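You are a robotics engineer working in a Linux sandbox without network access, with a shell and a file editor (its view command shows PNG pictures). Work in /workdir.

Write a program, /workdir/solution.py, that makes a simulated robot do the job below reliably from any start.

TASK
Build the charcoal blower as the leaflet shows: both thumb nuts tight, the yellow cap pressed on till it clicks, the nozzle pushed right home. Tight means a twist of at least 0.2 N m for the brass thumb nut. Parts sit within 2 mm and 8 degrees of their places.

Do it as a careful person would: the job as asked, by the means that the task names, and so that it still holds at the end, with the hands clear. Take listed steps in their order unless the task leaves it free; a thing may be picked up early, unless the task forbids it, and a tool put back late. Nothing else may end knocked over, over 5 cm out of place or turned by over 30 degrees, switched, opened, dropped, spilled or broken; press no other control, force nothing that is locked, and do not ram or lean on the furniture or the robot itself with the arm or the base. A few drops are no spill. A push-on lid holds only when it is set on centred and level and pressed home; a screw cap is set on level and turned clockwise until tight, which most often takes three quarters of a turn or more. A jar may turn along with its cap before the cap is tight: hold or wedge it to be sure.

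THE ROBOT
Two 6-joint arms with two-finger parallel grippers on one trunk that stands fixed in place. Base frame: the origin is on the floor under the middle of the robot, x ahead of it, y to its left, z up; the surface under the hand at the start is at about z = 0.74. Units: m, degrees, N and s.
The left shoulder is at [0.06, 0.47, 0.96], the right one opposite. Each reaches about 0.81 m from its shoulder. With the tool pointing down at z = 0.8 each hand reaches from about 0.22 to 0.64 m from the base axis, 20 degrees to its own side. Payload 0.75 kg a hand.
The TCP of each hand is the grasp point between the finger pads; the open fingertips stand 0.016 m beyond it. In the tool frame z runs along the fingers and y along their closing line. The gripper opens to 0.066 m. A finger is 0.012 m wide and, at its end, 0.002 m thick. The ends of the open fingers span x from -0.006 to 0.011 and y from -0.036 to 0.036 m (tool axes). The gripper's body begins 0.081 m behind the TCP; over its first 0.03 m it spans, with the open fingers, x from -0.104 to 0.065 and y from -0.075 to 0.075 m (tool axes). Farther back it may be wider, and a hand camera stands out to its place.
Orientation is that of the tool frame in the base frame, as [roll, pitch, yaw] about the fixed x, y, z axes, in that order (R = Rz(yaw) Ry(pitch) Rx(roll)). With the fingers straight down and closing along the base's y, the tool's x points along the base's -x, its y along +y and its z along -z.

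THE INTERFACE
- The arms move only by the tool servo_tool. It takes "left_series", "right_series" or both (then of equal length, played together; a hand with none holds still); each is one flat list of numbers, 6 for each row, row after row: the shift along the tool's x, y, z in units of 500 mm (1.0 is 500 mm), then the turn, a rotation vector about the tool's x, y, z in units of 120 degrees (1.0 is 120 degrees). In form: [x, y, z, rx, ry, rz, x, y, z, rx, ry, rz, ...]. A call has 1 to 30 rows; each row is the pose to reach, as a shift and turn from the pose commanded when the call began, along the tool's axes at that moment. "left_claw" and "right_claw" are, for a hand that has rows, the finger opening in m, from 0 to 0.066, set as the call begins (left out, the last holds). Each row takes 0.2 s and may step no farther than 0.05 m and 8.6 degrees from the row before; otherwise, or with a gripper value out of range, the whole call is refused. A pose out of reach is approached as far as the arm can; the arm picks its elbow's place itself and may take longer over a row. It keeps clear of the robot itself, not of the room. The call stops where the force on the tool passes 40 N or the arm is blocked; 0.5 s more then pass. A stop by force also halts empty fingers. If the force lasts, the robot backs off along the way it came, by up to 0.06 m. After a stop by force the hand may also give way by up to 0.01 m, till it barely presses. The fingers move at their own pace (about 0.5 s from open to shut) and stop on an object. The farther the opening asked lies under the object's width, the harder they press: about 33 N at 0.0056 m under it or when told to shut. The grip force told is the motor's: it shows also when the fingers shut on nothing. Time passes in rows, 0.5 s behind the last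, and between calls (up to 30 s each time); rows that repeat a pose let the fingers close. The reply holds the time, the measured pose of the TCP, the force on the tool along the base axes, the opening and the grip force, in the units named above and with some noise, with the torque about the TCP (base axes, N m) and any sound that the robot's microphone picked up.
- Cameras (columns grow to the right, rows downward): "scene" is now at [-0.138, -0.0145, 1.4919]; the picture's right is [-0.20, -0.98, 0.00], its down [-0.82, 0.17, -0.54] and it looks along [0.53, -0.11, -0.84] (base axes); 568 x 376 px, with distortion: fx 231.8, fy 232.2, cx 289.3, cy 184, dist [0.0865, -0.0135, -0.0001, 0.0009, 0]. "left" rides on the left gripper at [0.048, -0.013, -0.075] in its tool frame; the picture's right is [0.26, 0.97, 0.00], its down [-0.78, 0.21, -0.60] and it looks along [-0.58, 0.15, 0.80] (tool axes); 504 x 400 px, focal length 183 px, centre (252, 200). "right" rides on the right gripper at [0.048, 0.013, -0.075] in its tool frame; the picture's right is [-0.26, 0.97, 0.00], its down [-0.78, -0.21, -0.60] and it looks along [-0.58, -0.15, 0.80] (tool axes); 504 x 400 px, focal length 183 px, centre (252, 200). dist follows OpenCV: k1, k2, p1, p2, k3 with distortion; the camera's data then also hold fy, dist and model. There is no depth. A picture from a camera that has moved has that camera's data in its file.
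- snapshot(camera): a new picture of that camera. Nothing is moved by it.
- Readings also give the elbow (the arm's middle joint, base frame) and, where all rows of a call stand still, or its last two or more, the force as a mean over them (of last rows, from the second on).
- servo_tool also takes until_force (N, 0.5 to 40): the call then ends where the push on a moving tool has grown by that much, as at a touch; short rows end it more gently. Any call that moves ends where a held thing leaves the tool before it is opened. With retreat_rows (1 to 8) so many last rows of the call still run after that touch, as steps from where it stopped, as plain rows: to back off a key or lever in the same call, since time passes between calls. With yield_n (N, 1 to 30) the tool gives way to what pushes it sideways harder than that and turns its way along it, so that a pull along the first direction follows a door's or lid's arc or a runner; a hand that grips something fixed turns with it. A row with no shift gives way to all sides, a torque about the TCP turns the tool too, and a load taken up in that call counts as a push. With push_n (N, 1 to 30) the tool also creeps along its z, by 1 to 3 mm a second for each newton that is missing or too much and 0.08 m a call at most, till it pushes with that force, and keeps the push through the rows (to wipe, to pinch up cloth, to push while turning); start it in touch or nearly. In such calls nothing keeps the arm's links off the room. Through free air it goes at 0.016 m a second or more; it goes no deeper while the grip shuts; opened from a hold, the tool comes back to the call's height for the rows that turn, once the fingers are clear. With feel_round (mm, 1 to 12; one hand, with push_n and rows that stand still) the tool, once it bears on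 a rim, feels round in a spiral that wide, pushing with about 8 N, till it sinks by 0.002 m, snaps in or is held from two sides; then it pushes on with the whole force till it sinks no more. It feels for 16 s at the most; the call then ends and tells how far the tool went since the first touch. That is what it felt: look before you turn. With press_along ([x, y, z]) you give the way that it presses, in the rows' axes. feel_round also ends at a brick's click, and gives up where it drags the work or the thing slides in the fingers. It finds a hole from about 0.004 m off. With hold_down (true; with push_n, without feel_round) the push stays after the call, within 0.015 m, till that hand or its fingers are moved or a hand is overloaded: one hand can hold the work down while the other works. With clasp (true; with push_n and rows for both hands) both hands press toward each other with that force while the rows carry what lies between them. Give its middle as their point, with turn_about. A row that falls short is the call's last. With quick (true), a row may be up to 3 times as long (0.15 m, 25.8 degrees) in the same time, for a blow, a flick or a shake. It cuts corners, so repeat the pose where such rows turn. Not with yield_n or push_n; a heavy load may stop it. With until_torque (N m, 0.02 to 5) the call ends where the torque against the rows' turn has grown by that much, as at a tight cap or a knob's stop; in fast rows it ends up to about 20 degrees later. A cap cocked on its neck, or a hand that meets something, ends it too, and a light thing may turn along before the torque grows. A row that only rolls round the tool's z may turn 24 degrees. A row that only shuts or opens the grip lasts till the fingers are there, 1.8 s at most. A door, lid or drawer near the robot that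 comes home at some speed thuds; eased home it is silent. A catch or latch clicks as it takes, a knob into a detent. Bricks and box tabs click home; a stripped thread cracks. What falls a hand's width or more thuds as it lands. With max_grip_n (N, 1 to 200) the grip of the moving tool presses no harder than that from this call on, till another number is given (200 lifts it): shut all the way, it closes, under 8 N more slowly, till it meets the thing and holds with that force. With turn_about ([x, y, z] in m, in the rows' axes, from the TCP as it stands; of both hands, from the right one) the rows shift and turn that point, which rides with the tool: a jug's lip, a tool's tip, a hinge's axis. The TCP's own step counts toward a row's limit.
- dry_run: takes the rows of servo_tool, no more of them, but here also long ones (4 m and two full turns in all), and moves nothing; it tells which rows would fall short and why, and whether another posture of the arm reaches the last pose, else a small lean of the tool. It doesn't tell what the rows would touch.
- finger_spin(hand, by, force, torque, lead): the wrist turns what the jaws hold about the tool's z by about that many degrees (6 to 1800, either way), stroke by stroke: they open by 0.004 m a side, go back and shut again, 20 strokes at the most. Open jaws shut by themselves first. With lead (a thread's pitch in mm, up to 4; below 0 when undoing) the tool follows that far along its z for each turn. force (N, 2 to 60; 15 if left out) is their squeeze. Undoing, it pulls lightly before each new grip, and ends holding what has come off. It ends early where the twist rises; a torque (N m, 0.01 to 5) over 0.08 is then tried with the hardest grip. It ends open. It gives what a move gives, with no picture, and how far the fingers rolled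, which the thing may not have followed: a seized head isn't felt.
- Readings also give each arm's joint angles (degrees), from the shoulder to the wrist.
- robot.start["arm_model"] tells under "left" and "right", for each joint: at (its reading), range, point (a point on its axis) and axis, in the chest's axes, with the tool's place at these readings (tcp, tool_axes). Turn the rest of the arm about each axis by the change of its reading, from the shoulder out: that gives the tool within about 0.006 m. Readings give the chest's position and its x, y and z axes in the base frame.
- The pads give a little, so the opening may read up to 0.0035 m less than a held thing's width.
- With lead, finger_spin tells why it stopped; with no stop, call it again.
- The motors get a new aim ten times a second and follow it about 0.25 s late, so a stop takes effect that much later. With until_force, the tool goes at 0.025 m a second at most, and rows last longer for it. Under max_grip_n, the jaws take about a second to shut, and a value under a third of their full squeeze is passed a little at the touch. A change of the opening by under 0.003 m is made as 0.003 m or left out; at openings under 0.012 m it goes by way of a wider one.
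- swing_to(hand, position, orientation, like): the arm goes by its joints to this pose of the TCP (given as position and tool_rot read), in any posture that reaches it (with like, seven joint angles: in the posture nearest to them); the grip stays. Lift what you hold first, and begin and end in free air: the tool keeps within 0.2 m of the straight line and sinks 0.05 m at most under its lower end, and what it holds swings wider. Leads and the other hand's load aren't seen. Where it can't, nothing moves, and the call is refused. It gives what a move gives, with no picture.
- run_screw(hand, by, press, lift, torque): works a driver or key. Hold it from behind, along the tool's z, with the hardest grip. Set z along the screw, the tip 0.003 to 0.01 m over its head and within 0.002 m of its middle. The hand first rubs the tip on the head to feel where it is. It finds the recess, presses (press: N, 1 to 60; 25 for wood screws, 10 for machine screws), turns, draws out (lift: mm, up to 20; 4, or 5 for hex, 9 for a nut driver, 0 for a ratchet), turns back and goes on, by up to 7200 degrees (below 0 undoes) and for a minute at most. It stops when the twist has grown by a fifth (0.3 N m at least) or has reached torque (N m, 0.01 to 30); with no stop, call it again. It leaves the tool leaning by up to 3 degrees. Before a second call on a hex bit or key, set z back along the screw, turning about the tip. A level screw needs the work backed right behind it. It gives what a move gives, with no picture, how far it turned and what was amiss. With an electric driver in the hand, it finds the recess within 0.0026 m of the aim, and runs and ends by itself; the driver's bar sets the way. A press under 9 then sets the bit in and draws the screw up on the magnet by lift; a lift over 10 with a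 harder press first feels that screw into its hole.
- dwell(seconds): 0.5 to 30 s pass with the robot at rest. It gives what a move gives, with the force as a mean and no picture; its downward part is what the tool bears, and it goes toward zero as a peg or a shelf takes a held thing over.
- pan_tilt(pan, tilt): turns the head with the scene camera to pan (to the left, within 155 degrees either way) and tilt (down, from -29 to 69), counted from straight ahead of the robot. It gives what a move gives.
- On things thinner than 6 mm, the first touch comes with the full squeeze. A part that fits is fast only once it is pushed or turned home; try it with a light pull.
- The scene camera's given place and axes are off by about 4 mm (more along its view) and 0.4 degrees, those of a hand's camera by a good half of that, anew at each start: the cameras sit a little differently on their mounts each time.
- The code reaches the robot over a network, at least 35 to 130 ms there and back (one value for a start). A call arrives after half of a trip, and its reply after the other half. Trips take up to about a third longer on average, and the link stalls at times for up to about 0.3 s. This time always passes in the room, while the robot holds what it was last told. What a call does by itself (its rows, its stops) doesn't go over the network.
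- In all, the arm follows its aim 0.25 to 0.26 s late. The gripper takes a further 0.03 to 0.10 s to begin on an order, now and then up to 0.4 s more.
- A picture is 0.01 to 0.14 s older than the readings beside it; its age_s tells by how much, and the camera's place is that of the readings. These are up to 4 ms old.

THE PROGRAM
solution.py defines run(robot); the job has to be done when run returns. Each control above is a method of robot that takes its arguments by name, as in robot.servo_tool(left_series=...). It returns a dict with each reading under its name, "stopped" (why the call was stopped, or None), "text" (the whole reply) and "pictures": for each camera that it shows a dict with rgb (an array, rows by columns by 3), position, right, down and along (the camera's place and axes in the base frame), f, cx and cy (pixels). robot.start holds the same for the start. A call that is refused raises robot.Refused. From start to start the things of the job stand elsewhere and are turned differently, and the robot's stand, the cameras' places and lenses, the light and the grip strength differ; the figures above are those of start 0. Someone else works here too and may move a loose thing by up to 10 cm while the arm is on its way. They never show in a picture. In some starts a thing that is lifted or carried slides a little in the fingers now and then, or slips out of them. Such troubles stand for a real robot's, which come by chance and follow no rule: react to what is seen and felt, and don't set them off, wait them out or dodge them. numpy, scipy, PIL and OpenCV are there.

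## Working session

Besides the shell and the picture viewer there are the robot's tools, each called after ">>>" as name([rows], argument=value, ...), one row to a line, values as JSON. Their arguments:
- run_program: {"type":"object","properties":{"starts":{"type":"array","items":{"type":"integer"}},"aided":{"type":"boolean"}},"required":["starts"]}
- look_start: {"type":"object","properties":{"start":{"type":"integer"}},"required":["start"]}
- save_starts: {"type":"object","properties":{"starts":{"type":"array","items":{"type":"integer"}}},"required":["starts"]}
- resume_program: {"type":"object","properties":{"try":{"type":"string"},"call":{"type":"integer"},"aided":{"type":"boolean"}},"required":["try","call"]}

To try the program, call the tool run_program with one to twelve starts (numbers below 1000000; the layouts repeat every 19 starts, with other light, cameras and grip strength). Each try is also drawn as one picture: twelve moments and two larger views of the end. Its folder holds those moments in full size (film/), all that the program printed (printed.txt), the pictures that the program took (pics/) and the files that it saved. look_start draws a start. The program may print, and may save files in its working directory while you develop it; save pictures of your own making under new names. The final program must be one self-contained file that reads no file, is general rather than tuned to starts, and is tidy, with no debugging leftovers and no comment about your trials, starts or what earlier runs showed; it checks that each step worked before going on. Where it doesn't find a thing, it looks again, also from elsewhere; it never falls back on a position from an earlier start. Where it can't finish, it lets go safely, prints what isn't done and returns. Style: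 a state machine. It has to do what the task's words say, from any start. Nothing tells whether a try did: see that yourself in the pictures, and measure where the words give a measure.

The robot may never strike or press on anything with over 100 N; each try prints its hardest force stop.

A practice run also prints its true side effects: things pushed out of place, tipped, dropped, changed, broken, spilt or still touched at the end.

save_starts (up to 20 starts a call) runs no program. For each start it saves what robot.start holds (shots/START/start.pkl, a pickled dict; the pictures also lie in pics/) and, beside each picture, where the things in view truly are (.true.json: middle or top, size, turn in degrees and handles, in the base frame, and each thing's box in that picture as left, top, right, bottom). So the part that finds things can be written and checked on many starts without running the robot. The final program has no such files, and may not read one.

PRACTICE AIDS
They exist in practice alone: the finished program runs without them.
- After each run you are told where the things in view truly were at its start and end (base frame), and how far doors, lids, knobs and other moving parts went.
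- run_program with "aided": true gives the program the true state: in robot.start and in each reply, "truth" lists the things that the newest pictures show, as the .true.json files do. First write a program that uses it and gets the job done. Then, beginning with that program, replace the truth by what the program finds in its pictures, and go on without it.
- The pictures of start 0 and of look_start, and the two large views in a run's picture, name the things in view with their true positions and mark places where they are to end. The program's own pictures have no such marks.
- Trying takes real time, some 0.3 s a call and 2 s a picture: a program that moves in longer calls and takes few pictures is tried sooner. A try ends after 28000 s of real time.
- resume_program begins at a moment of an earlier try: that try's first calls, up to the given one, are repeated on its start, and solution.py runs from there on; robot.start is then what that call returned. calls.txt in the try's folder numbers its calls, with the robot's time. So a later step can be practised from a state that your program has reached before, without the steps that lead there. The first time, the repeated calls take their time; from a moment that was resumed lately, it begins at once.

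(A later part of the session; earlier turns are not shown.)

```bash
cd /workdir; cat src/50_sight.py src/60_plan.py
```

```text
# ---------------------------------------------------------------- seeing the parts

TABLE = 0.74
TABLE_EDGES = ((0.225, 0.80), (-0.56, 0.62))
FRESH = spread(np.array([15, 15, 0.2]), np.array([0.2, 0.2, 4]))
FRESHLY_TIPPED = spread(np.array([15, 15, 0.7]), np.array([2, 2, 7]))
NUDGE = spread(np.array([8, 8, 0]), np.array([0, 0, 7]))
SLIDE = spread(np.array([3, 0, 4]), np.array([0, 6, 0]))
PLAY = spread(np.array([0, 0, 3]), np.array([0, 0, 10]))


class Part(Node):
    """A part of the kit. To count as found, it needs so much of its outline (bar) on a picture's edges."""

    def __init__(self, name, make_shape, tints, period):
        super().__init__()
        self.name, self.shape, self.period = name, make_shape(), period
        self.tints = [list(TINTS).index(t) for t in tints]
        corners = self.shape.corners
        self.middle = (corners.min(0) + corners.max(0)) / 2
        self.radius = float(np.linalg.norm(corners[:, :2] - self.middle[:2], axis=1).max())
        self.surface = self.shape.surface()
        self.known, self.match, self.searches = False, None, 0
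        self.bar = 0.65

    @property
    def centre(self):
        return apply(self.world, self.middle)

    @property
    def lying(self):
        return self.known and self.parent is None

    @property
    def tipped(self):
        return self.lying and tilt_of(self.world) > 20

    def resting(self, tilt, spot):
        """The part's pose when it lies at a tilt, counted from the point of the table under a spot of it."""
        axes = turn("y", tilt)
        return pose((*-(axes @ spot)[:2], -(self.shape.corners @ axes[2]).min()), axes)

    def lose(self):
        """Seek the part anew, and ask a little less of its match."""
        self.known, self.bar = False, max(self.bar - 0.04, 0.45)

    def footprint(self, place=None):
        return apply(self.world if place is None else place, self.shape.corners)[:, :2]

    def area(self, place, focal):
        """How many pixels the part would cover at this pose if nothing hid it."""
        seen = apply(place, self.shape.corners)
        flat = seen[:, :2] / np.maximum(seen[:, 2:], 1e-3)
        low, size = flat.min(0), np.ptp(flat, axis=0)
        rays = np.c_[low + size * (np.mgrid[0:20, 0:20].reshape(2, -1).T + 0.5) / 20, np.ones(400)]
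        return 1 + (~unhidden(rays * seen[:, 2].max(), [(self.shape, place, 0.0)])).mean() * size.prod() * focal ** 2


class Sight:
    """Keeps track of the parts, and of the arms' errors, by the hands' pictures."""

    def __init__(self, belief, arms):
        self.belief, self.arms = belief, arms
        self.parts = [belief.reset(Part(*entry), spread(1, 1)) for entry in KIT]
        self.wood, self.looks = {}, {arm: 0 for arm in arms}

    def look(self, arm, picture):
        """Take in a picture: follow the known parts that it shows and seek those that are lost."""
        view = View(picture)
        view.camera, view.explained = arm.camera, np.zeros(view.rgb.shape[:2], bool)
        view.hands = [(fingers_shape(a.gap), a.tool) for a in self.arms]
        if self.looks[arm] < 3 and arm.gap > OPEN - 0.5 * MM:
            self.find_fingers(view, arm)
        self.looks[arm] += 1
        self.read_colours(view, arm)
        for part in self.parts:
            part.match = self.follow(view, part) if part.known else None
        self.discover(view)
        return view

    def screens(self, view, part=None):
        into = inverse(view.camera.world)
        screens = [(shape, into @ node.world, 1.2 * MM) for shape, node in view.hands]
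        if part is None:
            return screens
        here = part.centre - view.camera.world[:3, 3]
        for other in self.parts:
            there = other.centre - view.camera.world[:3, 3]
            apart = norm(np.cross(here, there)) / norm(here)
            if other.known and other is not part and apart < 1.5 * (part.radius + other.radius) + 20 * MM:
                screens.append((other.shape, into @ other.world, 0.3 * MM))
        return screens

    def find_fingers(self, view, arm):
        """The fingers' edges tell how the camera sits on its mount."""
        expected = inverse(arm.camera.local)
        doubt = self.belief.doubt(arm.tool, arm.camera) + np.diag(spread(0.4, 0.1) ** 2)
        size = np.sqrt(np.diag(doubt)[:3])
        guesses = [expected @ pose(size * (x, y, z)) for x in (-1, 1) for y in (-1, 1) for z in (-1, 1)]
        shape = fingers_shape(arm.gap)
        best = max((Match(view, shape, [], guess, expected, doubt, (8, 5, 3, 2, 1.5)) for guess in guesses),
                   key=lambda match: match.support)
        if best.support > 0.5:
            self.belief.update(arm.tool, arm.camera, best.step, doubt, best.doubt)

    def read_colours(self, view, arm):
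        """Mark where the table may show, and give each pixel the tint that is nearest to it."""
        pixels = np.mgrid[0:view.size[1]:4, 0:view.size[0]:4][::-1].reshape(2, -1).T
        spots = self.on_table(view, pixels)
        free = unhidden(view.rays(pixels), [(s, p, 2.5 * MM) for s, p, _ in self.screens(view)])
        for axis, (low, high) in enumerate(TABLE_EDGES):
            free &= (spots[:, axis] > low) & (spots[:, axis] < high)
        coarse = free.reshape(-1, math.ceil(view.size[0] / 4)).astype(np.uint8)
        view.table = cv2.resize(coarse, tuple(view.size), interpolation=cv2.INTER_NEAREST) > 0
        colours = view.colours[view.table][:, :2]
        woody = colours[(np.abs(colours - self.wood.get(arm, (0.16, -0.32))) < (0.13, 0.18)).all(1)]
        if len(woody) > 8000 or arm not in self.wood:
            self.wood[arm] = np.median(woody, 0) if len(woody) else np.array([0.16, -0.32])
        own = (view.colours[..., :2] - self.wood[arm]).astype(np.float32)
        view.tints = np.argmin([(own[..., 0] - a) ** 2 + 0.4 * (own[..., 1] - b) ** 2 for a, b in TINTS.values()], 0)
        light = np.median(view.colours[view.table][:, 2]) if view.table.any() else math.inf
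        view.bare = view.table & (view.tints == 0) & (view.colours[..., 2] > light - 0.6)

    @staticmethod
    def on_table(view, pixels, height=0.0):
        camera = view.camera.world
        rays = view.rays(pixels) @ camera[:3, :3].T
        return camera[:3, 3] + rays * (TABLE + height - camera[2, 3]) / np.minimum(rays[..., 2:], -1e-6)

    def fit(self, view, part):
        """The part's best match within what is doubted of its pose, or None if too little of it shows."""
        expected = inverse(view.camera.world) @ part.world
        middle = apply(expected, part.middle)
        if middle[2] < 0.03 or norm(middle) > 0.6:
            return None
        scale, screens = view.focal / middle[2], self.screens(view, part)
        size, outline = part.radius * scale, Outline(view, part.shape, expected, screens)
        if outline.extent < max(25.0, 1.5 * size):
            return None
        depth = expected[:3, :3].T @ middle * 0.25 / size
        doubt = self.belief.doubt(part, view.camera)
        doubt += np.diag(np.r_[np.ones(3) * 0.2 / scale, np.array([0.4, 0.4, 0.15]) / size] ** 2)
        doubt[:3, :3] += np.outer(depth, depth)
        reaches = (4, 3, 2, 1.5) if size > 25 else (2.5, 2, 1.5)
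        best = max((Match(view, part.shape, screens, guess, expected, doubt, reaches)
                    for guess in [expected] + outline.likely_poses(doubt)),
                   key=lambda match: match.support - 0.003 * match.surprise ** 2)
        best.mask = silhouette(view, part.shape, best.place, screens)
        core = cv2.erode(best.mask, np.ones((3, 3))) > 0
        best.colour = np.isin(view.tints[core], part.tints).sum() / (core.sum() + 1)
        best.share = best.mask.sum() / part.area(best.place, view.focal)
        best.good = best.support > max(0.3, 0.6 - 0.4 * best.colour) and best.surprise < 6
        return best

    def accept(self, view, part, match):
        self.belief.update(part, view.camera, match.step, match.prior, match.doubt)
        view.explained |= grown(match.mask, 3)
        return match

    def follow(self, view, part):
        """Correct a known part's pose. One that fits badly may have been nudged, have slid, or be gone."""
        match, held = self.fit(view, part), any(part.parent is arm.tool for arm in self.arms)
        if match and (held or (match.support < 0.6 or not match.good) and match.share > 0.4):
            before = self.belief.cov.copy()
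            if held:
                self.belief.loosen(part, SLIDE, axes=inverse(part.local) @ pose(PAD))
            else:
                self.belief.jog(part, NUDGE if part.lying else PLAY)
            moved = self.fit(view, part)
            if moved.good and moved.support > (max(0.45, match.support + 0.12) if match.good else 0.45):
                match = moved
            else:
                self.belief.cov = before
        if match and part.lying and match.share > 0.7:
            near = norm(match.place[:3, 3]) < 0.2
            if near and part.period and part.name != "case":
                match = self.best_turn(view, part, match)
            gone = match.support < 0.35 and view.bare[match.mask > 0].mean() > 0.6
            if gone or near and match.support < part.bar - 0.07:
                part.lose()
        return self.accept(view, part, match) if match and match.good and part.known else None

    def best_turn(self, view, part, match):
        """From near by, tell apart the turns of a part that look much the same from afar."""
        kept = part.local, self.belief.cov.copy()
        for other in self.lay(view, part, apply(view.camera.world @ match.place, part.middle), 4):
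            if other.good and other.support > match.support + 0.025:
                match, kept = other, (part.local, self.belief.cov.copy())
        part.local, self.belief.cov = kept
        return match

    def discover(self, view):
        """Give each patch of colour that no part explains to the lost part that fits it best."""
        for tint in sorted({part.tints[0] for part in self.parts if not part.known}):
            lost = [part for part in self.parts if not part.known and part.tints[0] == tint]
            for patch in patches(view, tint, cut_too=any(part.searches for part in lost)):
                trials = []
                for part in (part for part in lost if not part.known):
                    last = part.local
                    trials += self.try_patch(view, part, patch)
                    part.local = last
                if trials:
                    _, part, part.local, match = max(trials, key=first)
                    part.known, part.match, part.searches = True, self.accept(view, part, match), 0

    def try_patch(self, view, part, patch):
        """The ways in which the part explains the patch, as (merit, part, pose, match)."""
        spot = self.on_table(view, np.argwhere(patch).mean(0)[::-1], part.middle[2] / 2)
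        guess = inverse(view.camera.world) @ level(*(spot - part.middle)[:2], TABLE)
        size = part.radius * view.focal / apply(guess, part.middle)[2]
        laden, trials = any(other.parent is part for other in self.parts), []
        fills = patch.sum() / part.area(guess, view.focal)
        if size < min(6.5, 0.6 * part.radius / MM) or not (0.1 if laden else 0.2) < fills < 2:
            return trials
        for tilts in ((0,), TIPPED.get(part.name, ()) if size > 10 else ()):
            for match in self.lay(view, part, spot, round(3 + (0.6 if laden else 0.35) * size), tilts):
                inner, outer = grown(match.mask, 2), grown(match.mask, 4)
                covered = (patch & inner).sum() / patch.sum()
                alone = laden or match.share > 0.75 and (view.tints[outer & ~inner] == 0).mean() > 0.4
                if alone and covered > 0.9 and match.colour > 0.5 and match.support > part.bar:
                    trials.append((match.support * covered * (1 + match.colour), part, part.local, match))
        return trials

    def lay(self, view, part, spot, reach, tilts=(0,)):
        """Set the part afresh on the table, within reach pixels of a spot and turned in the few ways
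        that lay it best on edges. Yields its match for each."""
        into, screens = inverse(view.camera.world), self.screens(view)
        middle = apply(into, (*spot[:2], TABLE + part.middle[2]))
        blur = float(np.clip(round(part.radius * view.focal / middle[2] / 40), 1, 3))
        for tilt in tilts:
            rest, scored = part.resting(tilt, part.middle), []
            for yaw in range(0, 360, 10) if tilt else range(0, part.period or 1, 3 if part.period < 360 else 5):
                outline = Outline(view, part.shape, into @ level(*spot[:2], TABLE, yaw) @ rest, screens)
                score, shift = outline.best_shift(blur, reach)
                x, y, _ = self.on_table(view, view.project(middle) + shift, part.middle[2])
                scored.append((score, level(x, y, TABLE, yaw) @ rest))
            peaks = [entry for k, entry in enumerate(scored)
                     if entry[0] >= max(scored[k - 1][0], scored[(k + 1) % len(scored)][0])]
            for _, part.local in sorted(peaks, key=first, reverse=True)[:3]:
                self.belief.jog(part, FRESHLY_TIPPED if tilt else FRESH, keep=0.0)
                if match := self.fit(view, part):
                    yield match


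def grown(mask, pixels):
    return cv2.dilate(mask.astype(np.uint8), np.ones((2 * pixels + 1, 2 * pixels + 1))) > 0


def patches(view, tint, cut_too):
    """The unexplained patches of a tint on the table, the largest first; then, if asked, their pieces between edges."""
    areas = [(view.tints == tint) & view.table]
    if cut_too:
        areas.append(areas[0] & (np.max(view.edge_maps(0), 0) < 0.5))
    for area in areas:
        area = cv2.morphologyEx((area & ~view.explained).astype(np.uint8), cv2.MORPH_OPEN, np.ones((3, 3)))
        count, labels, stats, _ = cv2.connectedComponentsWithStats(area)
        for k in sorted(range(1, count), key=lambda k: -stats[k, cv2.CC_STAT_AREA]):
            patch = (labels == k) & ~view.explained
            rim = grown(patch, 3) & ~patch
            if patch.any() and view.table[rim].mean() > 0.65 and (view.tints[rim] == 0).mean() > 0.1:
                yield patch

# ---------------------------------------------------------------- choosing grips and places

APPROACH = 0.07
LEANS = (0, 12, 22, 30, 38, 45)
RIGHTING_LEANS = range(-75, 91, 15)
ANY_WAY = range(0, 360, 15)


def either_way(*facings):
    return [facing + half for facing in facings for half in (0, 180)]


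class Handle(NamedTuple):
    """Where a part is gripped, in mm: the spot between the pads, its width, and the ways the hand may face.
    A rough one serves only to move the part on the table."""
    spot: tuple
    width: float
    facings: list
    play: float = 14
    rough: bool = False


HANDLES = {
    "case": [Handle((*polar(57.5, a), 27), 5, either_way(a + 90), 16)
             for a in (35, 55, 75, 95, 115, 168, 178, 188, 262, 275)]
    + [Handle((82.2, y, 22), 7.3, either_way(90), 14, True) for y in (-38, 38)],
    "bush": [Handle((0, 0, 5.3), 16, ANY_WAY)],
    "fan": [Handle((0, 0, 34), 22.8, ANY_WAY)],
    "plate": [Handle((*TALL_AXLE, 8.5), 14, ANY_WAY), Handle((*SHORT_AXLE, 11), 7.9, ANY_WAY, 18, True)],
    "nut": [Handle((0, 0, 8.5), 25.4, ANY_WAY)],
    "cream gear": [Handle((0, 0, 14), 22.8, ANY_WAY)],
    "red gear": [Handle((0, 0, 14), 16.2, either_way(0, 90)),
                 Handle((0, 0, 14), 16.2, either_way(-25, 25, 65, 115), 22, True)],
    "crank": [Handle((0, 0, 4.8), 31.8, either_way(-20, 0, 20)), Handle((55.2, 0, 20), 18, ANY_WAY, 14, True)],
    "cap": [Handle((0, 0, 7), 22.2, ANY_WAY)],
    "nozzle": [Handle((38, 0, 17), 35, either_way(0), 18)]
    + [Handle((x, 0, 29), 35, either_way(-38, -20, 20, 38), 31, True) for x in (18, 40)],
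}


class Grip:
    """One way for an arm to hold a part; tool is the tool's pose in the part's frame."""

    def __init__(self, arm, part, handle, facing, lean):
        self.arm, self.part, self.facing, self.lean = arm, part, facing, lean
        self.spot, self.width = np.array(handle.spot) * MM, handle.width * MM
        self.opening, self.rough = min(OPEN, self.width + handle.play * MM), handle.rough
        self.least, self.round = max(self.width - 5 * MM, self.width / 2), handle.facings is ANY_WAY
        self.tool = pose(self.spot, pointing_down(facing, lean)) @ pose(-PAD)

    def askew(self, place):
        """By how much the hand faces away from straight out from its shoulder."""
        return wrap(yaw_of(place) + self.facing - heading(apply(place, self.spot) - self.arm.shoulder))

    def turned(self, place, degrees):
        """The part's pose, turned about the gripped spot."""
        return place @ pose(self.spot, turn("z", degrees)) @ pose(-self.spot)


def at_height(tool, height):
    return shifted(tool, (height - tool[2, 3]) * UP)


def backed_off(tool, distance):
    return tool @ pose((0, 0, -distance))


DIRECTIONS = np.array([polar(1, a) for a in range(0, 360, 10)]).T


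def gap_between(first, second):
    """The gap between the convex outlines of two sets of points on the table."""
    return float(((second @ DIRECTIONS).min(0) - (first @ DIRECTIONS).max(0)).max())


class Planner:
    PARKING = [(x, y) for x in np.arange(0.27, 0.56, 0.02) for y in np.arange(-0.44, 0.40, 0.02)]

    def __init__(self, arms, parts):
        self.arms, self.parts = arms, parts
        self.span, self.mishaps = (-0.2, 0.2), []

    def obstacles(self, left_out=None):
        """Points on all parts that stand in the room, but for one and what is mounted on it."""
        moving = [arm.tool for arm in self.arms] + [left_out]
        return np.vstack([np.zeros((0, 3))] + [apply(part.world, part.surface) for part in self.parts
                                               if part.known and not any(link in moving for link in part.chain())])

    @staticmethod
    def clearance(tool, opening, points):
        local = apply(inverse(tool), points)
        return hand_shape(round(opening, 3)).distance(local[(np.abs(local[:, :2]) < 0.14).all(1)])

    def cost(self, grip, place, points):
        """How awkward the grip is with its part at this place; infinite if it can't be had.
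        Poses that have led to a mishap count as more awkward, so that another one gets its turn."""
        tool = place @ grip.tool
        q = grip.arm.joints_for(tool)
        if not within_reach(q, np.array([5, 1.5, 8, 8, 10, 8])) or abs(grip.askew(place)) > 140:
            return math.inf
        if not within_reach(grip.arm.joints_for(backed_off(tool, APPROACH)), 1):
            return math.inf
        own = self.clearance(tool, grip.opening, apply(place, grip.part.surface))
        room = min(self.clearance(backed_off(tool, d), grip.opening, points) for d in (0, APPROACH / 2, APPROACH))
        lowest = apply(tool, hand_shape(grip.opening).corners)[:, 2].min()
        if own < 0 or room < 1 * MM or lowest < TABLE - 0.5 * MM:
            return math.inf
        strain = (q[3] / 60) ** 2 + (q[5] / 90) ** 2 + max(0, 45 - q[2]) / 6 + max(0, q[1] - 60) / 3
        strain += max(0, abs(grip.askew(place)) - 100) / 10 + max(0, 30 - q[4]) / 6
        for arm, there in self.mishaps:
            apart = twist_between(tool, there)
            strain += 2 * (arm is grip.arm and norm(apart[:3]) < 0.08 and norm(apart[3:]) < 0.35)
        return abs(grip.lean) / 15 + 2 * grip.rough + strain + max(0, 12 - room / MM) / 2

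    def grips(self, part, places, leans, rough=True):
        """The grips that can hold the part at one of the places, as (cost, grip, place), the best first."""
        points, handles, rated = self.obstacles(part), HANDLES[part.name], []
        if part.tipped:
            handles, leans = [handles[0]._replace(facings=either_way(0), rough=True)], RIGHTING_LEANS
        if part.name == "case":
            points = np.vstack([points] + [apply(places[0] @ inverse(part.world) @ other.world, other.surface)
                                           for other in self.parts if part in other.chain()[1:]])
        for grip in (Grip(arm, part, handle, facing, lean) for arm in self.arms for handle in handles
                     for facing in handle.facings for lean in leans if rough or not handle.rough):
            cost, place = min(((self.cost(grip, place, points), place) for place in places), key=first)
            if cost < math.inf:
                rated.append((cost, grip, place))
        return sorted(rated, key=first)

    def best_of(self, rated, place, points):
        """Of these grips, the one that also serves best at another place, with the summed cost."""
        best = math.inf, None, None
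        for cost, grip, goal in rated:
            if cost < best[0]:
                best = min(best, (cost + self.cost(grip, place, points), grip, goal), key=first)
        return best

    def drawing(self, part, goal):
        """The best grip to slide the part to the goal: one on the side that leads; or None."""
        way = heading(goal[:3, 3] - part.world[:3, 3]) - yaw_of(part.world)
        rated = [(cost + abs(wrap(heading(grip.spot) - way)) / 10, grip, place)
                 for cost, grip, place in self.grips(part, [part.world], LEANS)]
        return self.best_of(rated, goal, self.obstacles(part))[1]

    def parking(self, part, keep_free, onward=None):
        """A grip and a free place for the part, where one of the onward grips can take it; or None.
        A tipped part is set down as upright as the hand can lean, and falls the rest of the way."""
        points = self.obstacles(part)
        others = [other.footprint() for other in self.parts if other.lying and other is not part]
        across = np.vstack(others + [part.footprint()])[:, 1]
        self.span = min(self.span[0], across.min()), max(self.span[1], across.max())
        takers = {grip.arm for _, grip, _ in onward} if onward else self.arms
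        firsts = {arm: (0, arm.held) for arm in self.arms if arm.held}
        for cost, grip, _ in [] if firsts else self.grips(part, [part.world], LEANS):
            firsts.setdefault((grip.arm, grip.lean), (cost, grip))
        offers = []
        for cost, grip in firsts.values():
            start = apply(part.world, grip.spot)[:2]
            for spot in self.PARKING:
                reach = min(norm(spot - arm.shoulder[:2]) for arm in takers)
                if 0.3 < reach < 0.535:
                    worth = cost + 8 * norm(spot - start) + 25 * max(0, reach - 0.49)
                    offers += [(worth + abs(askew) / 40, grip, spot, askew) for askew in (0, -40, 40, -80, 80)]
        best = math.inf, None
        for worth, grip, spot, askew in sorted(offers, key=first):
            if worth > best[0] - 0.5:
                break
            yaw = heading(spot - grip.arm.shoulder[:2]) + askew - grip.facing
            place = level(*spot, TABLE, yaw) @ part.resting(max(0, grip.lean - 45, -35 - grip.lean), grip.spot)
            footprint = part.footprint(place)
            low, high = footprint.min(0), footprint.max(0)
            if low[0] < TABLE_EDGES[0][0] + 0.015 or low[1] < self.span[0] or high[1] > self.span[1]:
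                continue
            room = min(gap_between(footprint, other) for other in others + keep_free)
            total = worth + self.cost(grip, place, points) + max(0, 0.04 - room) * 100 if room > 0.02 else math.inf
            if total < best[0] and onward:
                total += (self.best_of(onward, place, points)[0] - onward[0][0]) / 2
            best = min(best, (total, (grip, place)), key=first)
        return best[1]

    def passing_height(self, arm, start, end):
        """The lowest height at which the hand, with what it holds, passes from over start to over end."""
        points, shape = self.obstacles(), None
        height = max(start[2, 3], end[2, 3])
        if arm.held:
            shape = Shape().hull(apply(arm.held.part.local, arm.held.part.shape.corners) / MM)
        while height < TABLE + 0.2:
            ends = [at_height(tool, height) for tool in (start, end)]
            count = 2 + round(norm(ends[1][:3, 3] - ends[0][:3, 3]) / 0.02 + norm(twist_between(*ends)[3:]) / 0.3)
            path = [sweep(arm.side, *ends, k / count) for k in range(1, count)]
            if all(self.clearance(tool, arm.gap, points) > 0.015
                   and not (shape and shape.distance(apply(inverse(tool), points)) < 0.015) for tool in path):
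                break
            height += 0.015
        return height
```

```bash
cd /workdir; cat src/70_hands.py; sed -n 1,215p src/80_job.py
```

```text
# ---------------------------------------------------------------- handling the parts

class Hands:
    """Looking, taking, carrying and putting down."""

    def __init__(self, robot):
        self.belief = Belief()
        self.rig = Rig(robot, self.belief)
        self.sight = Sight(self.belief, self.rig.arms)
        self.parts = self.sight.parts
        self.planner = Planner(self.rig.arms, self.parts)

    def look(self, arm):
        self.sight.look(arm, self.rig.call("snapshot", camera=arm.side)["pictures"][arm.side])

    @staticmethod
    def over_table(arm, inward, reach, height, lean=0.0):
        bearing = -math.copysign(inward, arm.shoulder[1])
        return pose((*(arm.shoulder[:2] + polar(reach, bearing)), TABLE + height), pointing_down(bearing, lean))

    def home(self, arm):
        return self.over_table(arm, 0, 0.28, 0.22)

    def rest(self, arm):
        if norm(arm.pose[:3, 3] - self.home(arm)[:3, 3]) > 0.05:
            self.travel(arm, self.home(arm), claw=OPEN, alone=False)
            arm.swing(arm.aim(arm.q))

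    def travel(self, arm, target, claw=None, alone=True):
        """Rise, pass over the parts, and come down to the target."""
        if alone:
            self.rest(self.rig.other(arm))
        here = arm.pose
        height = self.planner.passing_height(arm, here, target)
        arm.go(at_height(here, height), at_height(target, height), target, pace=0.025 if arm.held else 0.045, claw=claw)

    def reach(self, grip):
        """Bring the open fingers round the part, looking again on the way down."""
        arm, part = grip.arm, grip.part
        planned = part.world

        def target():
            yaw = yaw_of(part.world) - yaw_of(planned)
            return grip.turned(part.world, (0 if grip.round else wrap(yaw, part.period or 360)) - yaw) @ grip.tool

        self.travel(arm, backed_off(target(), APPROACH), claw=OPEN)
        self.belief.jog(part, spread(np.array([2, 2, 0]), np.array([0, 0, 3])))
        for distance, claw in ((0.03, grip.opening), (0.0, None)):
            self.look(arm)
            if not part.match:
                part.known = not part.lying and part.known
                raise Setback(f"the {part.name} doesn't show where it was")
            change = twist_between(planned @ grip.tool, target())
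            if norm(change[:3]) > 0.02 or norm(change[3:]) > 0.35:
                raise Setback(f"the {part.name} lies elsewhere")
            if self.planner.clearance(target(), grip.opening, self.planner.obstacles(part)) < -1 * MM:
                raise Setback(f"something lies in the way to the {part.name}")
            arm.go(backed_off(target(), distance + 3 * MM), pace=0.012, claw=claw)
            arm.settle(backed_off(target(), distance), PAD, within=1.0 * MM)
            if norm(twist_between(arm.pose, backed_off(target(), distance))[:3]) > 8 * MM:
                raise Setback(f"the hand doesn't get to the {part.name}")

    def take(self, grip):
        arm, part = grip.arm, grip.part
        self.reach(grip)
        arm.grip(0.0)
        if not grip.least < arm.gap < max(grip.width + 3 * MM, grip.rough * grip.opening):
            part.known = False
            raise Setback(f"the fingers missed the {part.name}")
        arm.held = grip
        self.belief.attach(part, arm.tool)
        part.local = shifted(part.local, (0, -apply(part.local, grip.spot)[1], 0))
        self.belief.loosen(part, spread(np.array([1.0, 1.0, 0.4]), np.array([1.0, 1.0, 12 if grip.rough else 3])))

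    def lift(self, grip):
        self.take(grip)
        grip.arm.go(shifted(grip.arm.pose, 0.015 * UP), pace=0.008)

    @staticmethod
    def tool_for(arm, place):
        """The tool's pose that brings the held part to this place."""
        return place @ inverse(arm.held.part.local)

    def let_go(self, arm):
        """Open the fingers, leave the part on the table under them, and look where it stands."""
        grip, part, arm.held = arm.held, arm.held.part, None
        self.belief.attach(part, None)
        part.local = level(*part.world[:2, 3], TABLE, yaw_of(part.world))
        self.belief.reset(part, spread(np.array([5, 5, 0.2]), np.array([0.2, 0.2, 5])))
        arm.grip(grip.opening)
        arm.go(backed_off(arm.pose, 0.05), pace=0.015)
        self.look(arm)

    def put_down(self, grip, place):
        arm = grip.arm
        self.travel(arm, shifted(place @ grip.tool, 0.02 * UP))
        self.look(arm)
        place = grip.turned(place, yaw_of(grip.part.world) - yaw_of(place))
        arm.go(self.tool_for(arm, shifted(place, 4 * MM * UP)), pace=0.012)
        arm.go(self.tool_for(arm, shifted(place, -1.5 * MM * UP)), pace=0.003)
        self.let_go(arm)

    def move(self, grip, place):
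        self.lift(grip)
        self.put_down(grip, place)

    def draw(self, grip, place):
        """Slide a part over the table."""
        arm = grip.arm
        self.take(grip)
        start, end = arm.pose, at_height(place @ grip.tool, arm.pose[2, 3])
        with arm.in_touch():
            arm.go(*(moved_by(start, twist_between(start, end) * k / 8) for k in range(1, 9)), pace=0.015)
            for _ in range(4):
                if norm(twist_between(arm.pose, end)[:3]) > 4 * MM:
                    arm.lean_on(end)
        self.let_go(arm)

# ---------------------------------------------------------------- the job

WORK_PLACE = level(0.31, -0.01, TABLE)
SHAKEN = spread(np.array([1, 1, 0]), np.array([0, 0, 1]))
HOVER, PECK, SEATED = 4 * MM, 8 * MM, 2 * MM
TIGHT, STROKE, ROLL_PAD = 0.2, 250, np.array([1.5, 0.0, 12.0]) * MM
TOUR = ((10, 0.24, 10), (55, 0.28, 10), (55, 0.42, 15), (30, 0.42, 15), (5, 0.40, 15), (10, 0.52, 25), (35, 0.53, 25))


class Step(NamedTuple):
    """A part goes on its base, to a seat (mm and degrees). Coming along its way, it meets its pin so far (rise)
    before the seat. Some parts are then made fast, by the state named."""
    part: str
    base: str
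    seat: tuple
    rise: float
    fasten: str = ""
    way: tuple = (0, 0, 1)
    leans: tuple = (0,)

    def place(self, distance=0.0):
        return level(*np.array(self.seat[:3]) * MM + distance * np.array(self.way), self.seat[3])


STEPS = (Step("bush", "case", (0, 0, 4.8, 0), 54.7 * MM),
         Step("fan", "case", (0, 0, 14.8, -90), 44.7 * MM),
         Step("plate", "case", (0, 0, 40.3, 0), 15.6 * MM),
         Step("nut", "case", (*STUDS[0], 43.8, 0), 12.1 * MM, "screw"),
         Step("nut", "case", (*STUDS[1], 43.8, 0), 12.1 * MM, "screw"),
         Step("cream gear", "plate", (*SHORT_AXLE, 6, -90), 21.7 * MM),
         Step("red gear", "plate", (*TALL_AXLE, 17.6, -90), 32.0 * MM),
         Step("crank", "red gear", (0, 0, 9.2, 0), 11.6 * MM),
         Step("cap", "plate", (*TALL_AXLE, 39.8, 0), 9.8 * MM, "press"),
         Step("nozzle", "case", (-40, -84.8, 2, -90), 25.3 * MM, "push_home", (0, -1, 0), (12, 22, 30)))


class Job(Hands):
    """The state machine: each state is a method that gives the next state's name."""

    PATIENCE = 80

    def __init__(self, robot):
        super().__init__(robot)
        self.case, self.state = self.named("case")[0], "begin"
        self.done, self.effort, self.misses = 0, 0, 0
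        self.grip, self.seat, self.fast, self.idle_twist = None, None, False, 0.1

    def run(self):
        while self.state:
            self.advance()

    def advance(self):
        self.effort += 1
        state = self.state if self.effort <= self.PATIENCE else "finish"
        try:
            self.state = getattr(self, state)()
        except Exception as trouble:
            print(f"Setback in {state}: {trouble}.")
            self.state = None if state == "finish" else "recover"

    # What the step at hand is about

    def named(self, name):
        return [part for part in self.parts if part.name == name]

    @property
    def step(self):
        return STEPS[self.done]

    @property
    def base(self):
        return self.named(self.step.base)[0]

    def wanted(self):
        """The part for this step. Of the nuts, the left one goes first, to the left stud."""
        return max((part for part in self.named(self.step.part) if part.lying), key=lambda p: p.centre[1], default=None)

    def missing(self):
        """The lost parts that are worth a search now."""
        needed = ["case"] + [self.step.part] * (not self.wanted())
        return [part for part in self.parts if not part.known and (part.name in needed or not part.searches)]

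    def work_zone(self):
        """The outlines that have to stay free for the case and the nozzle."""
        places, nozzle = (self.case.world, WORK_PLACE), self.named("nozzle")[0]
        final = places[0] if self.case_in_place() else WORK_PLACE
        return [np.vstack([self.case.footprint(place) for place in (places[0], final)]),
                np.vstack([nozzle.footprint(final @ STEPS[-1].place(distance)) for distance in (0, 0.05)])]

    def case_in_place(self):
        miss = twist_between(WORK_PLACE, self.case.world)
        return norm(miss[:2]) < 0.025 and abs(miss[5]) < math.radians(15)

    def in_the_way(self):
        spared, zone = (self.case, self.wanted() if self.case_in_place() else None), self.work_zone()
        return [part for part in self.parts if part.lying and part not in spared
                and min(gap_between(outline, part.footprint()) for outline in zone) < 0.015]

    def blower_shows(self):
        """Whether the last picture showed the case or what the earlier steps have put on it."""
        return any(part.match for part in self.parts if self.case in part.chain() and part is not self.grip.part)

    def goal(self, distance):
        """The tool's pose with the held part so far from its seat. A level way is entered from above."""
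        step, arm = self.step, self.grip.arm
        lift = max(0.0, distance - step.rise - HOVER) * (1 - step.way[2])
        place = self.base.world @ shifted(self.seat, distance * np.array(step.way) + lift * UP)
        tool = self.tool_for(arm, place)
        if not self.grip.part.period:
            tool = self.tool_for(arm, place @ level(0, 0, 0, yaw_of(place @ self.grip.tool) - yaw_of(tool)))
        return tool

    def offset(self):
        """How far the part is from its seat: along its way, and off it."""
        offset = (inverse(self.base.world) @ self.grip.part.world)[:3, 3] - self.seat[:3, 3]
        return float(offset @ self.step.way), norm(np.cross(offset, self.step.way))

    def leave(self, distance):
        """Let go of the held part, which now rests on its base so far from its seat."""
        step, part, arm = self.step, self.grip.part, self.grip.arm
        self.belief.attach(part, self.base)
        turned = wrap(yaw_of(part.local) - step.seat[3], part.period or 360)
        part.local = step.place(distance) @ level(0, 0, 0, turned)
        self.belief.reset(part, spread(0.3 + np.array(step.way) ** 2, np.array([1.0, 1.0, 4])))
        self.belief.loosen(self.case, SHAKEN)
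        arm.held, self.fast = None, not step.fasten
        arm.grip(self.grip.opening)

    def park(self, part, onward=None):
        """Move the part to a free place; if it can't be got at, move one of its neighbours instead."""
        plan = self.planner.parking(part, self.work_zone(), onward)
        return self.move(*plan) if plan else self.make_room(part)

    def make_room(self, part):
        around = (part.footprint()[:, None] + 0.05 * DIRECTIONS.T).reshape(-1, 2)
        gaps = [(gap_between(around, other.footprint()), other) for other in self.parts
                if other.lying and other not in (part, self.case)]
        for gap, other in sorted(gaps, key=first):
            if gap < 0.02 and (plan := self.planner.parking(other, self.work_zone() + [around])):
                return self.move(*plan)
        self.effort += self.PATIENCE // 4
        part.known = part is self.case
        raise Setback(f"the {part.name} can't be got at")

    # States: finding the parts and making room

    def begin(self):
        for arm in self.rig.arms:
            self.sight.look(arm, self.rig.robot.start["pictures"][arm.side])
        for arm in self.rig.arms:
            arm.swing(arm.aim(arm.joints_for(self.home(arm))))
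        return "search"

    def take_stock(self):
        if self.done == len(STEPS):
            return "finish"
        if self.grip and self.grip.part.parent is self.base:
            return "check"
        if self.missing():
            return "search"
        if self.in_the_way():
            return "clear_way"
        return "fetch" if self.case_in_place() else "draw_case"

    def search(self):
        """Look over the table, first where the missing parts were, and each time from other places."""
        missing = self.missing()
        rounds = max((part.searches for part in missing), default=0)
        if rounds >= 4:
            return "finish"
        aside, height = ((0, 0.16), (12, 0.135), (-6, 0.19), (6, 0.135))[rounds]
        last = missing[0].centre if missing else np.zeros(3)
        for arm in sorted(self.rig.arms, key=lambda arm: norm(arm.shoulder - last)):
            views = [self.over_table(arm, inward + aside, reach, height, lean) for inward, reach, lean in TOUR]
            for view in sorted(views, key=lambda view: norm(apply(view, (0, 0, height)) - last)):
                if self.done + self.effort > 2 and not self.missing():
                    return "take_stock"
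                self.travel(arm, view, claw=OPEN)
                self.look(arm)
        for part in self.missing():
            part.searches += 1
            part.lose()
        return "take_stock"

    def clear_way(self):
        self.park(min(self.in_the_way(), key=lambda part: part.centre[0]))
        return "take_stock"

    def draw_case(self):
        """Slide the case to where both hands can work on it from straight above."""
        grip = self.planner.drawing(self.case, WORK_PLACE)
        if grip:
            self.draw(grip, WORK_PLACE)
        else:
            self.make_room(self.case)
        return "take_stock"

    # States: mounting a part

    def fetch(self):
        part, step = self.wanted(), self.step
        if part.tipped:
            self.park(part)
            return "take_stock"
        seats = [self.base.world @ step.place() @ level(0, 0, 0, yaw) for yaw in range(0, 360, part.period or 15)]
        onward = self.planner.grips(part, seats, step.leans, rough=False)
        if not onward:
            return "draw_case"
        _, grip, place = self.planner.best_of(onward, part.world, self.planner.obstacles(part))
        if not grip:
            self.park(part, onward)
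            return "take_stock"
        self.grip, self.seat, self.misses = grip, inverse(self.base.world) @ place, 0
        self.lift(grip)
```

```bash
cd /workdir; sed -n 215,430p src/80_job.py; cat dev/mk.py dev/tail.py; cat /tmp/head.py /tmp/sub.py
```

```text
        self.lift(grip)
        return "line_up"

    def line_up(self):
        """Hold the part just before its pin, by what the camera sees of both."""
        arm, part, rise = self.grip.arm, self.grip.part, self.step.rise
        self.travel(arm, self.goal(rise + 0.025))
        self.belief.loosen(part, spread(0.5, 1.0))
        self.look(arm)
        if not part.match:
            raise Setback(f"the {part.name} doesn't show in the fingers")
        if not self.blower_shows():
            self.case.known = False
            raise Setback("the case doesn't show where it was")
        arm.go(self.goal(rise + 2 * HOVER), pace=0.008)
        for looks in range(5):
            self.look(arm)
            if looks > 1 and self.offset()[1] < 0.6 * MM:
                break
            arm.settle(self.goal(rise + HOVER), part.local[:3, 3])
        return "enter"

    def enter(self):
        """Move the part onto its pin; if it lands on the pin's end instead, line it up anew."""
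        arm, step = self.grip.arm, self.step
        self.rig.heard = ""
        arm.go(self.goal(step.rise - PECK), pace=0.002)
        self.look(arm)
        if self.offset()[0] > step.rise - 3 * MM:
            arm.go(self.goal(step.rise + HOVER), pace=0.004)
            self.belief.loosen(self.case, SHAKEN)
            self.misses += 1
            if self.misses > 2:
                raise Setback(f"the {step.part} doesn't go on")
            return "line_up"
        if step.fasten in ("screw", "press"):
            self.leave(self.offset()[0])
            return "check"
        return "slide_on"

    def slide_on(self):
        """Move the part on to its seat, a little at a time. Where it sticks, ease it and turn it to and fro."""
        arm, part, seat = self.grip.arm, self.grip.part, self.seat
        twists = [0.0] + [degrees * 12 * MM / part.radius for degrees in (8, -8, 16, -16)]
        while twists:
            distance = self.offset()[0]
            arm.go(self.goal(max(distance - PECK, -SEATED)), pace=0.003)
            if distance < PECK - SEATED or self.offset()[0] > distance - 3 * MM:
                self.look(arm)
                if self.offset()[0] < 0.75 * SEATED:
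                    self.leave(0.0)
                    return "check"
                if self.offset()[0] > distance - 3 * MM:
                    self.seat = seat @ level(0, 0, 0, twists.pop(0))
                    arm.go(self.goal(self.offset()[0] + 1.5 * MM), pace=0.003)
        raise Setback(f"the {part.name} sticks before its seat")

    def check(self):
        """Look at the part on its base, from up to three sides, before making it fast or going on."""
        arm, part, step = self.grip.arm, self.grip.part, self.step
        arm.go(backed_off(arm.pose, 0.05), pace=0.015)
        self.look(arm)
        for aside in (-25, 25):
            if not (part.match and self.blower_shows()):
                axes = pointing_down(heading(part.centre - arm.shoulder) + aside)
                self.travel(arm, pose(part.centre + 0.075 * UP, axes) @ pose((0.015, 0, 0)), claw=OPEN)
                self.look(arm)
        distance, off = self.offset()
        if not part.match or off > 1.5 * SEATED or distance > (step.rise if step.fasten else SEATED):
            self.belief.attach(part, None)
            part.known = bool(part.match)
            raise Setback(f"the {part.name} isn't in its place")
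        if not self.fast or distance > SEATED:
            return step.fasten
        self.done, self.effort, self.grip = self.done + 1, 0, None
        return "take_stock"

    # States: making a part fast

    def regrip_nut(self):
        """Wind the open hand back, centre it on the nut, and shut it."""
        arm, nut = self.grip.arm, self.grip.part

        def target():
            return pose(apply(nut.world, (0, 0, 7.5 * MM)), pointing_down(yaw_of(arm.pose))) @ pose(-ROLL_PAD)

        arm.grip(self.grip.opening)
        if norm(target()[:3, 3] - arm.pose[:3, 3]) > 0.01:
            arm.go(shifted(target(), 0.025 * UP), shifted(target(), 2 * MM * UP), pace=0.012)
        arm.swing(arm.aim(arm.q))
        arm.roll(-STROKE / 2 - arm.q[5])
        self.belief.loosen(nut, spread(np.array([0, 0, 0.6]), 0))
        self.belief.loosen(self.case, SHAKEN)
        self.look(arm)
        arm.settle(target(), ROLL_PAD, within=1.0 * MM)
        arm.grip(0.0)
        if not self.grip.least < arm.gap < self.grip.width + 3 * MM:
            raise Setback("the fingers missed the nut")

    def screw(self):
        """Run the nut down in strokes, till the twist rises over what the wrist needs by itself."""
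        arm, running = self.grip.arm, []
        for _ in range(14):
            self.regrip_nut()
            stopped = arm.roll(STROKE, pace=10, until_torque=0.15)
            if stopped or running and arm.twist > self.idle_twist + 0.1:
                return "tighten"
            running.append(arm.twist)
            self.idle_twist = np.median(running + [0.1])
        raise Setback("the nut doesn't run down")

    def tighten(self):
        """Turn the nut on by little steps till it has borne well over the twist asked; grip anew if the pads slip."""
        arm, borne = self.grip.arm, 0.0
        for margin in (1.5, 1.5, 1.3, 1.15):
            self.regrip_nut()
            gap = arm.gap
            for _ in range(20):
                arm.roll(4, pace=2)
                twist = arm.twist - self.idle_twist
                borne = max(borne, twist)
                if twist > 1.75 * TIGHT or arm.gap < gap - 1.5 * MM:
                    break
            if borne > margin * TIGHT:
                self.fast = True
                arm.grip(self.grip.opening)
                return "check"
        return "screw"

    def clicked(self):
        return "snap" in self.rig.heard or "click" in self.rig.heard

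    def press(self):
        """Press on the cap with the shut fingertips, ever harder, till it clicks."""
        arm, cap = self.grip.arm, self.grip.part
        target = pose(apply(cap.world, (0, 0, 15 * MM)), arm.pose[:3, :3]) @ pose(-FINGERTIPS)
        arm.go(shifted(target, 0.02 * UP), claw=0.0, pace=0.012)
        arm.go(shifted(target, HOVER * UP), pace=0.008)
        arm.settle(shifted(target, SEATED * UP), FINGERTIPS, within=1.0 * MM)
        with arm.in_touch():
            for force in range(2, 30, 3):
                arm.push(target, FINGERTIPS, -force * UP)
                if self.clicked():
                    break
        if not self.clicked():
            raise Setback("the cap hasn't clicked")
        cap.local, self.fast = self.step.place(), True
        self.belief.reset(cap, spread(0.3, 1.0))
        arm.go(backed_off(arm.pose, 0.01), claw=OPEN, pace=0.008)
        return "check"

    def push_home(self):
        """Take the nozzle as it has settled, and push it up against the case."""
        arm, nozzle = self.grip.arm, self.grip.part
        self.reach(self.grip)
        arm.grip(0.0)
        if not self.grip.least < arm.gap < self.grip.width + 3 * MM:
            raise Setback("the fingers missed the nozzle")
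        way = self.case.world[:3, :3] @ self.step.way
        with arm.in_touch():
            arm.go(shifted(arm.pose, -way * (max(self.offset()[0], 0) + HOVER)), pace=0.002)
            arm.grip(self.grip.opening)
        self.belief.loosen(self.case, 2 * SHAKEN)
        self.belief.loosen(nozzle, spread(np.array([1.5, 0, 0]), 0))
        self.fast = True
        return "check"

    # States: when something has gone wrong, and at the end

    def recover(self):
        """Free the hand that moved last. What it still holds is set aside; what it has lost is sought."""
        arm = self.rig.moved
        self.planner.mishaps.append((arm, arm.pose))
        grip, mounting = arm.held, arm.held and arm.held is self.grip
        on_pin = mounting and self.offset()[0] < self.step.rise + 2 * HOVER and self.offset()[1] < HOVER
        if not grip:
            arm.grip(arm.gap + 0.012)
            arm.go(at_height(arm.pose, min(arm.pose[2, 3] + 0.05, TABLE + 0.2)), pace=0.015)
            self.look(arm)
        elif arm.gap > grip.least and grip.part is not self.case:
            if on_pin:
                arm.go(self.goal(self.step.rise + 2 * HOVER), pace=0.004)
            plan = self.planner.parking(grip.part, self.work_zone())
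            if not plan:
                return "finish"
            self.put_down(*plan)
        elif on_pin:
            self.leave(0.0)
        else:
            self.let_go(arm)
            grip.part.known = bool(grip.part.match)
        return "take_stock"

    def finish(self):
        """Put down what is held, take both hands clear, and tell how far the job has got."""
        for arm in sorted(self.rig.arms, key=lambda arm: arm is not self.rig.moved):
            with contextlib.suppress(Setback):
                if arm.held:
                    self.rig.moved = arm
                    self.recover()
            with contextlib.suppress(Setback):
                if arm.held:
                    self.let_go(arm)
            with contextlib.suppress(Setback):
                self.rest(arm)
        left = [step.part for step in STEPS[self.done:]]
        print(f"Not done: the {', the '.join(left)}." if left else "The blower is built.")
        return None


def run(robot):
    Job(robot).run()
"""mk.py [final] | [RUN CALL] [-x experiment.py]"""
import sys,glob,pickle,zlib,base64
open("/workdir/solution.py","w").write("def run(robot): print(\"build failed\")\n")
a=sys.argv[1:]; src=''.join(open(f).read()+('\n' if i else '\n') for i,f in enumerate(sorted(glob.glob('/workdir/src/*.py')))).rstrip()+'\n'
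if a!=['final']:
    x=''
    if '-x' in a: i=a.index('-x'); x=open(a[i+1]).read(); a=a[:i]
    r=None
    if a:
        C=pickle.load(open(f'/workdir/runs/{a[0]}/log.pkl','rb'))['checks']; n,st,d=[c for c in C if c[0]==int(a[1])][-1]; print(n,st); r=base64.b64encode(zlib.compress(pickle.dumps((n,d))))
    src+=open('/workdir/dev/tail.py').read()+f'\nRESUME={r!r}\n'+x
compile(src,'s','exec'); open('/workdir/solution.py','w').write(src)

# ======== DEV TAIL
import pickle,io,base64,zlib,time,traceback,json
np.set_printoptions(linewidth=200,suppress=True,precision=2)
TR={'blue blower case':('case',90,(6,-25)),'blower side plate':('plate',90,(-6,-7.5)),'fan wheel':('fan',0,(0,0)),'red crank gear':('red gear',0,(0,0)),'cream double gear':('cream gear',0,(0,0)),'blower crank':('crank',0,(24.5,0)),'blower nozzle':('nozzle',0,(44,0)),'brass thumb nut':('nut',0,(0,0)),'yellow crank cap':('cap',0,(0,0)),'bronze bush':('bush',0,(0,0))}
class Dev: n=0; truth=None; out=None; looks=[]; job=None; checks=[]; clock=0; calls=[]
def say(*a):
    print(f'[{Dev.n}]',*a,file=Dev.out); Dev.out.flush()
class Spy:
    def __init__(s,r): s.r=r; s.start=r.start; s.Refused=r.Refused
    def __getattr__(s,k):
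        def f(**kw):
            rep=getattr(s.r,k)(**kw); Dev.n+=1
            if 'clock' in rep: Dev.clock=rep['clock']
            if k=='snapshot': Dev.truth=rep.get('truth')
            else: Dev.calls.append((Dev.n,k,{a:b for a,b in kw.items() if 'series' not in a},{a:b for a,b in rep.items() if a not in('pictures','truth')}))
            extra=[l for l in rep['text'].split('\n') if not l.startswith(('left','right','clock','chest','head','truth'))] if k!='snapshot' else []
            if rep.get('stopped') or k not in('servo_tool','snapshot','swing_to') or 'feel_round' in kw or any(w in rep['text'] for w in('sound','heard','click','thud')): say(k,' '.join(extra)[:400])
            return rep
        return f
def dumps(job):
    b=io.BytesIO(); P=pickle.Pickler(b); shapes={id(p.shape):p.name for p in job.parts}; surf={id(p.surface):p.name for p in job.parts}
    def pid(o):
        if isinstance(o,type) and globals().get(o.__name__) is o and o.__module__==Job.__module__: return ('c',o.__name__)
        if o is job.rig.robot: return ('r',)
        if id(o) in shapes: return ('s',shapes[id(o)])
        if id(o) in surf: return ('u',surf[id(o)])
        if isinstance(o,Match): return ('m',)
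        if o is ANY_WAY: return ('a',)
    P.persistent_id=pid; P.dump(job); return b.getvalue()
def loads(data,robot):
    U=pickle.Unpickler(io.BytesIO(data)); K={e[0]:e[1] for e in KIT}
    U.persistent_load=lambda p: globals()[p[1]] if p[0]=='c' else robot if p[0]=='r' else K[p[1]]() if p[0]=='s' else K[p[1]]().surface() if p[0]=='u' else ANY_WAY if p[0]=='a' else None
    return U.load()
def true_poses(truth):
    res=[]
    for t in ((truth['things'] if isinstance(truth,dict) else truth) or []):
        if t['name'] in TR:
            k,dy,off=TR[t['name']]; res.append((k,level(t['centre'][0],t['centre'][1],t['foot_top_z'][0],t['yaw']+dy)@pose((-off[0]*MM,-off[1]*MM,0)),t['tilt']))
    return res
def errs(job,parts,truth):
    TP=true_poses(truth); o=[]
    for p in parts:
        c=[(T,tl) for k,T,tl in TP if k==p.name]
        if not c: o.append(p.name[:5]); continue
        T,tl=min(c,key=lambda e:norm(e[0][:3,3]-p.world[:3,3])); d=(p.world[:3,3]-T[:3,3])*1000
        o.append(f"{p.name[:5]}:{d[0]:.0f},{d[1]:.0f},{d[2]:.0f}"+(f",{wrap(yaw_of(p.world)-yaw_of(T),p.period):.0f}d" if p.period else '')+(f",t{tl}" if tl else ''))
    return ' '.join(o)
def install():
    _look=Sight.look
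    def look(self,arm,picture,*a,**k):
        job=Dev.job; was={p:p.known for p in self.parts}; blob=dumps(job)
        v=_look(self,arm,picture,*a,**k)
        Dev.looks.append(dict(n=Dev.n,side=arm.side,state=job.state,job=blob,truth=Dev.truth,pic={k:(cv2.imencode('.png',np.asarray(x))[1] if k=='rgb' else x) for k,x in picture.items()}))
        say(' look',len(Dev.looks)-1,arm.side[0],*[('+' if p.known else '-')+p.name for p in was if was[p]!=p.known],'|',errs(job,[p for p in was if p.match and (norm(p.centre-arm.pose[:3,3])<0.13 or not was[p])],Dev.truth))
        return v
    Sight.look=look
    _settle=Arm.settle
    def settle(self,target,point=np.zeros(3),*a,**k):
        n=Dev.n; r=_settle(self,target,point,*a,**k); d=(apply(self.pose,point)-apply(target,point))*1000
        if not r: say('  settle failed',Dev.n-n,d,np.degrees(twist_between(self.pose,target)[3:]),self.q.round())
        return r
    Arm.settle=settle
    _take=Hands.take
    def take(self,g,*a,**k):
        say('take',g.part.name,g.arm.side,'lean',g.lean,'askew',round(g.askew(g.part.world)),'rough'*g.rough,g.part.world[:2,3]); r=_take(self,g,*a,**k); say('  gap',round(g.arm.gap*1000,1),'of',round(g.width*1000,1)); return r
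    Hands.take=take
    _off=Job.advance
    def advance(self):
        st=self.state; g=self.grip; d=self.done; _off(self)
        if st in('line_up','enter','slide_on','check','screw','tighten','press','push_home') and g:
            b=self.named(STEPS[d].base)[0]; o=((inverse(b.world)@g.part.world)[:3,3]-self.seat[:3,3])*1000
            say('  off',o.round(1),'yaw',round(wrap(yaw_of(g.part.world)-yaw_of(b.world@self.seat),g.part.period or 1e-6),1),'tilt',round(tilt_of(g.part.world),1))
    Job.advance=advance
def run(robot):
    Dev.out=open('out.txt','w'); Dev.looks=[]; Dev.checks=[]; Dev.calls=[]; Dev.n=0; spy=Spy(robot); Dev.truth=robot.start.get('truth'); t0=time.time(); install()
    globals()['print']=lambda *a,**k: __import__('builtins').print(*a,**k) if 'file' in k else say('>>',*a,*([traceback.format_exc()[-700:]] if __import__('sys').exc_info()[0] not in(None,Setback) else []))
    if RESUME: Dev.n,data=pickle.loads(zlib.decompress(base64.b64decode(RESUME))); job=loads(data,spy)
    else: job=Job(spy)
    Dev.job=job
    try:
        if 'experiment' in globals(): experiment(job)
        while job.state:
            Dev.checks.append((Dev.n,job.state,dumps(job))); say('==',job.state,f't={Dev.clock:.0f}')
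            job.advance()
    except Exception: say(traceback.format_exc()[-1200:])
    Dev.checks.append((Dev.n,'end',dumps(job)))
    say('done real',round(time.time()-t0),'sim',round(Dev.clock),'looks',len(Dev.looks))
    pickle.dump(dict(looks=Dev.looks,checks=Dev.checks,calls=Dev.calls),open('log.pkl','wb'))
def ck(job,name):
    Dev.checks.append((Dev.n,name,dumps(job))); say('==',name)
def off(job):
    g=job.grip; b=job.base; return np.r_[((inverse(b.world)@g.part.world)[:3,3]-job.seat[:3,3])*1000,wrap(yaw_of(g.part.world)-yaw_of(b.world@job.seat),g.part.period or 1e-6),tilt_of(g.part.world)].round(1)
def sub(f,a,b):
    f='/workdir/'+f; s=open(f).read(); assert s.count(a)==1,(f,a,s.count(a)); open(f,'w').write(s.replace(a,b))
def between(f,a,b,new):
    f='/workdir/'+f; s=open(f).read(); i=s.index(a); j=s.index(b,i) if b else len(s); open(f,'w').write(s[:i]+new+s[j:])
```

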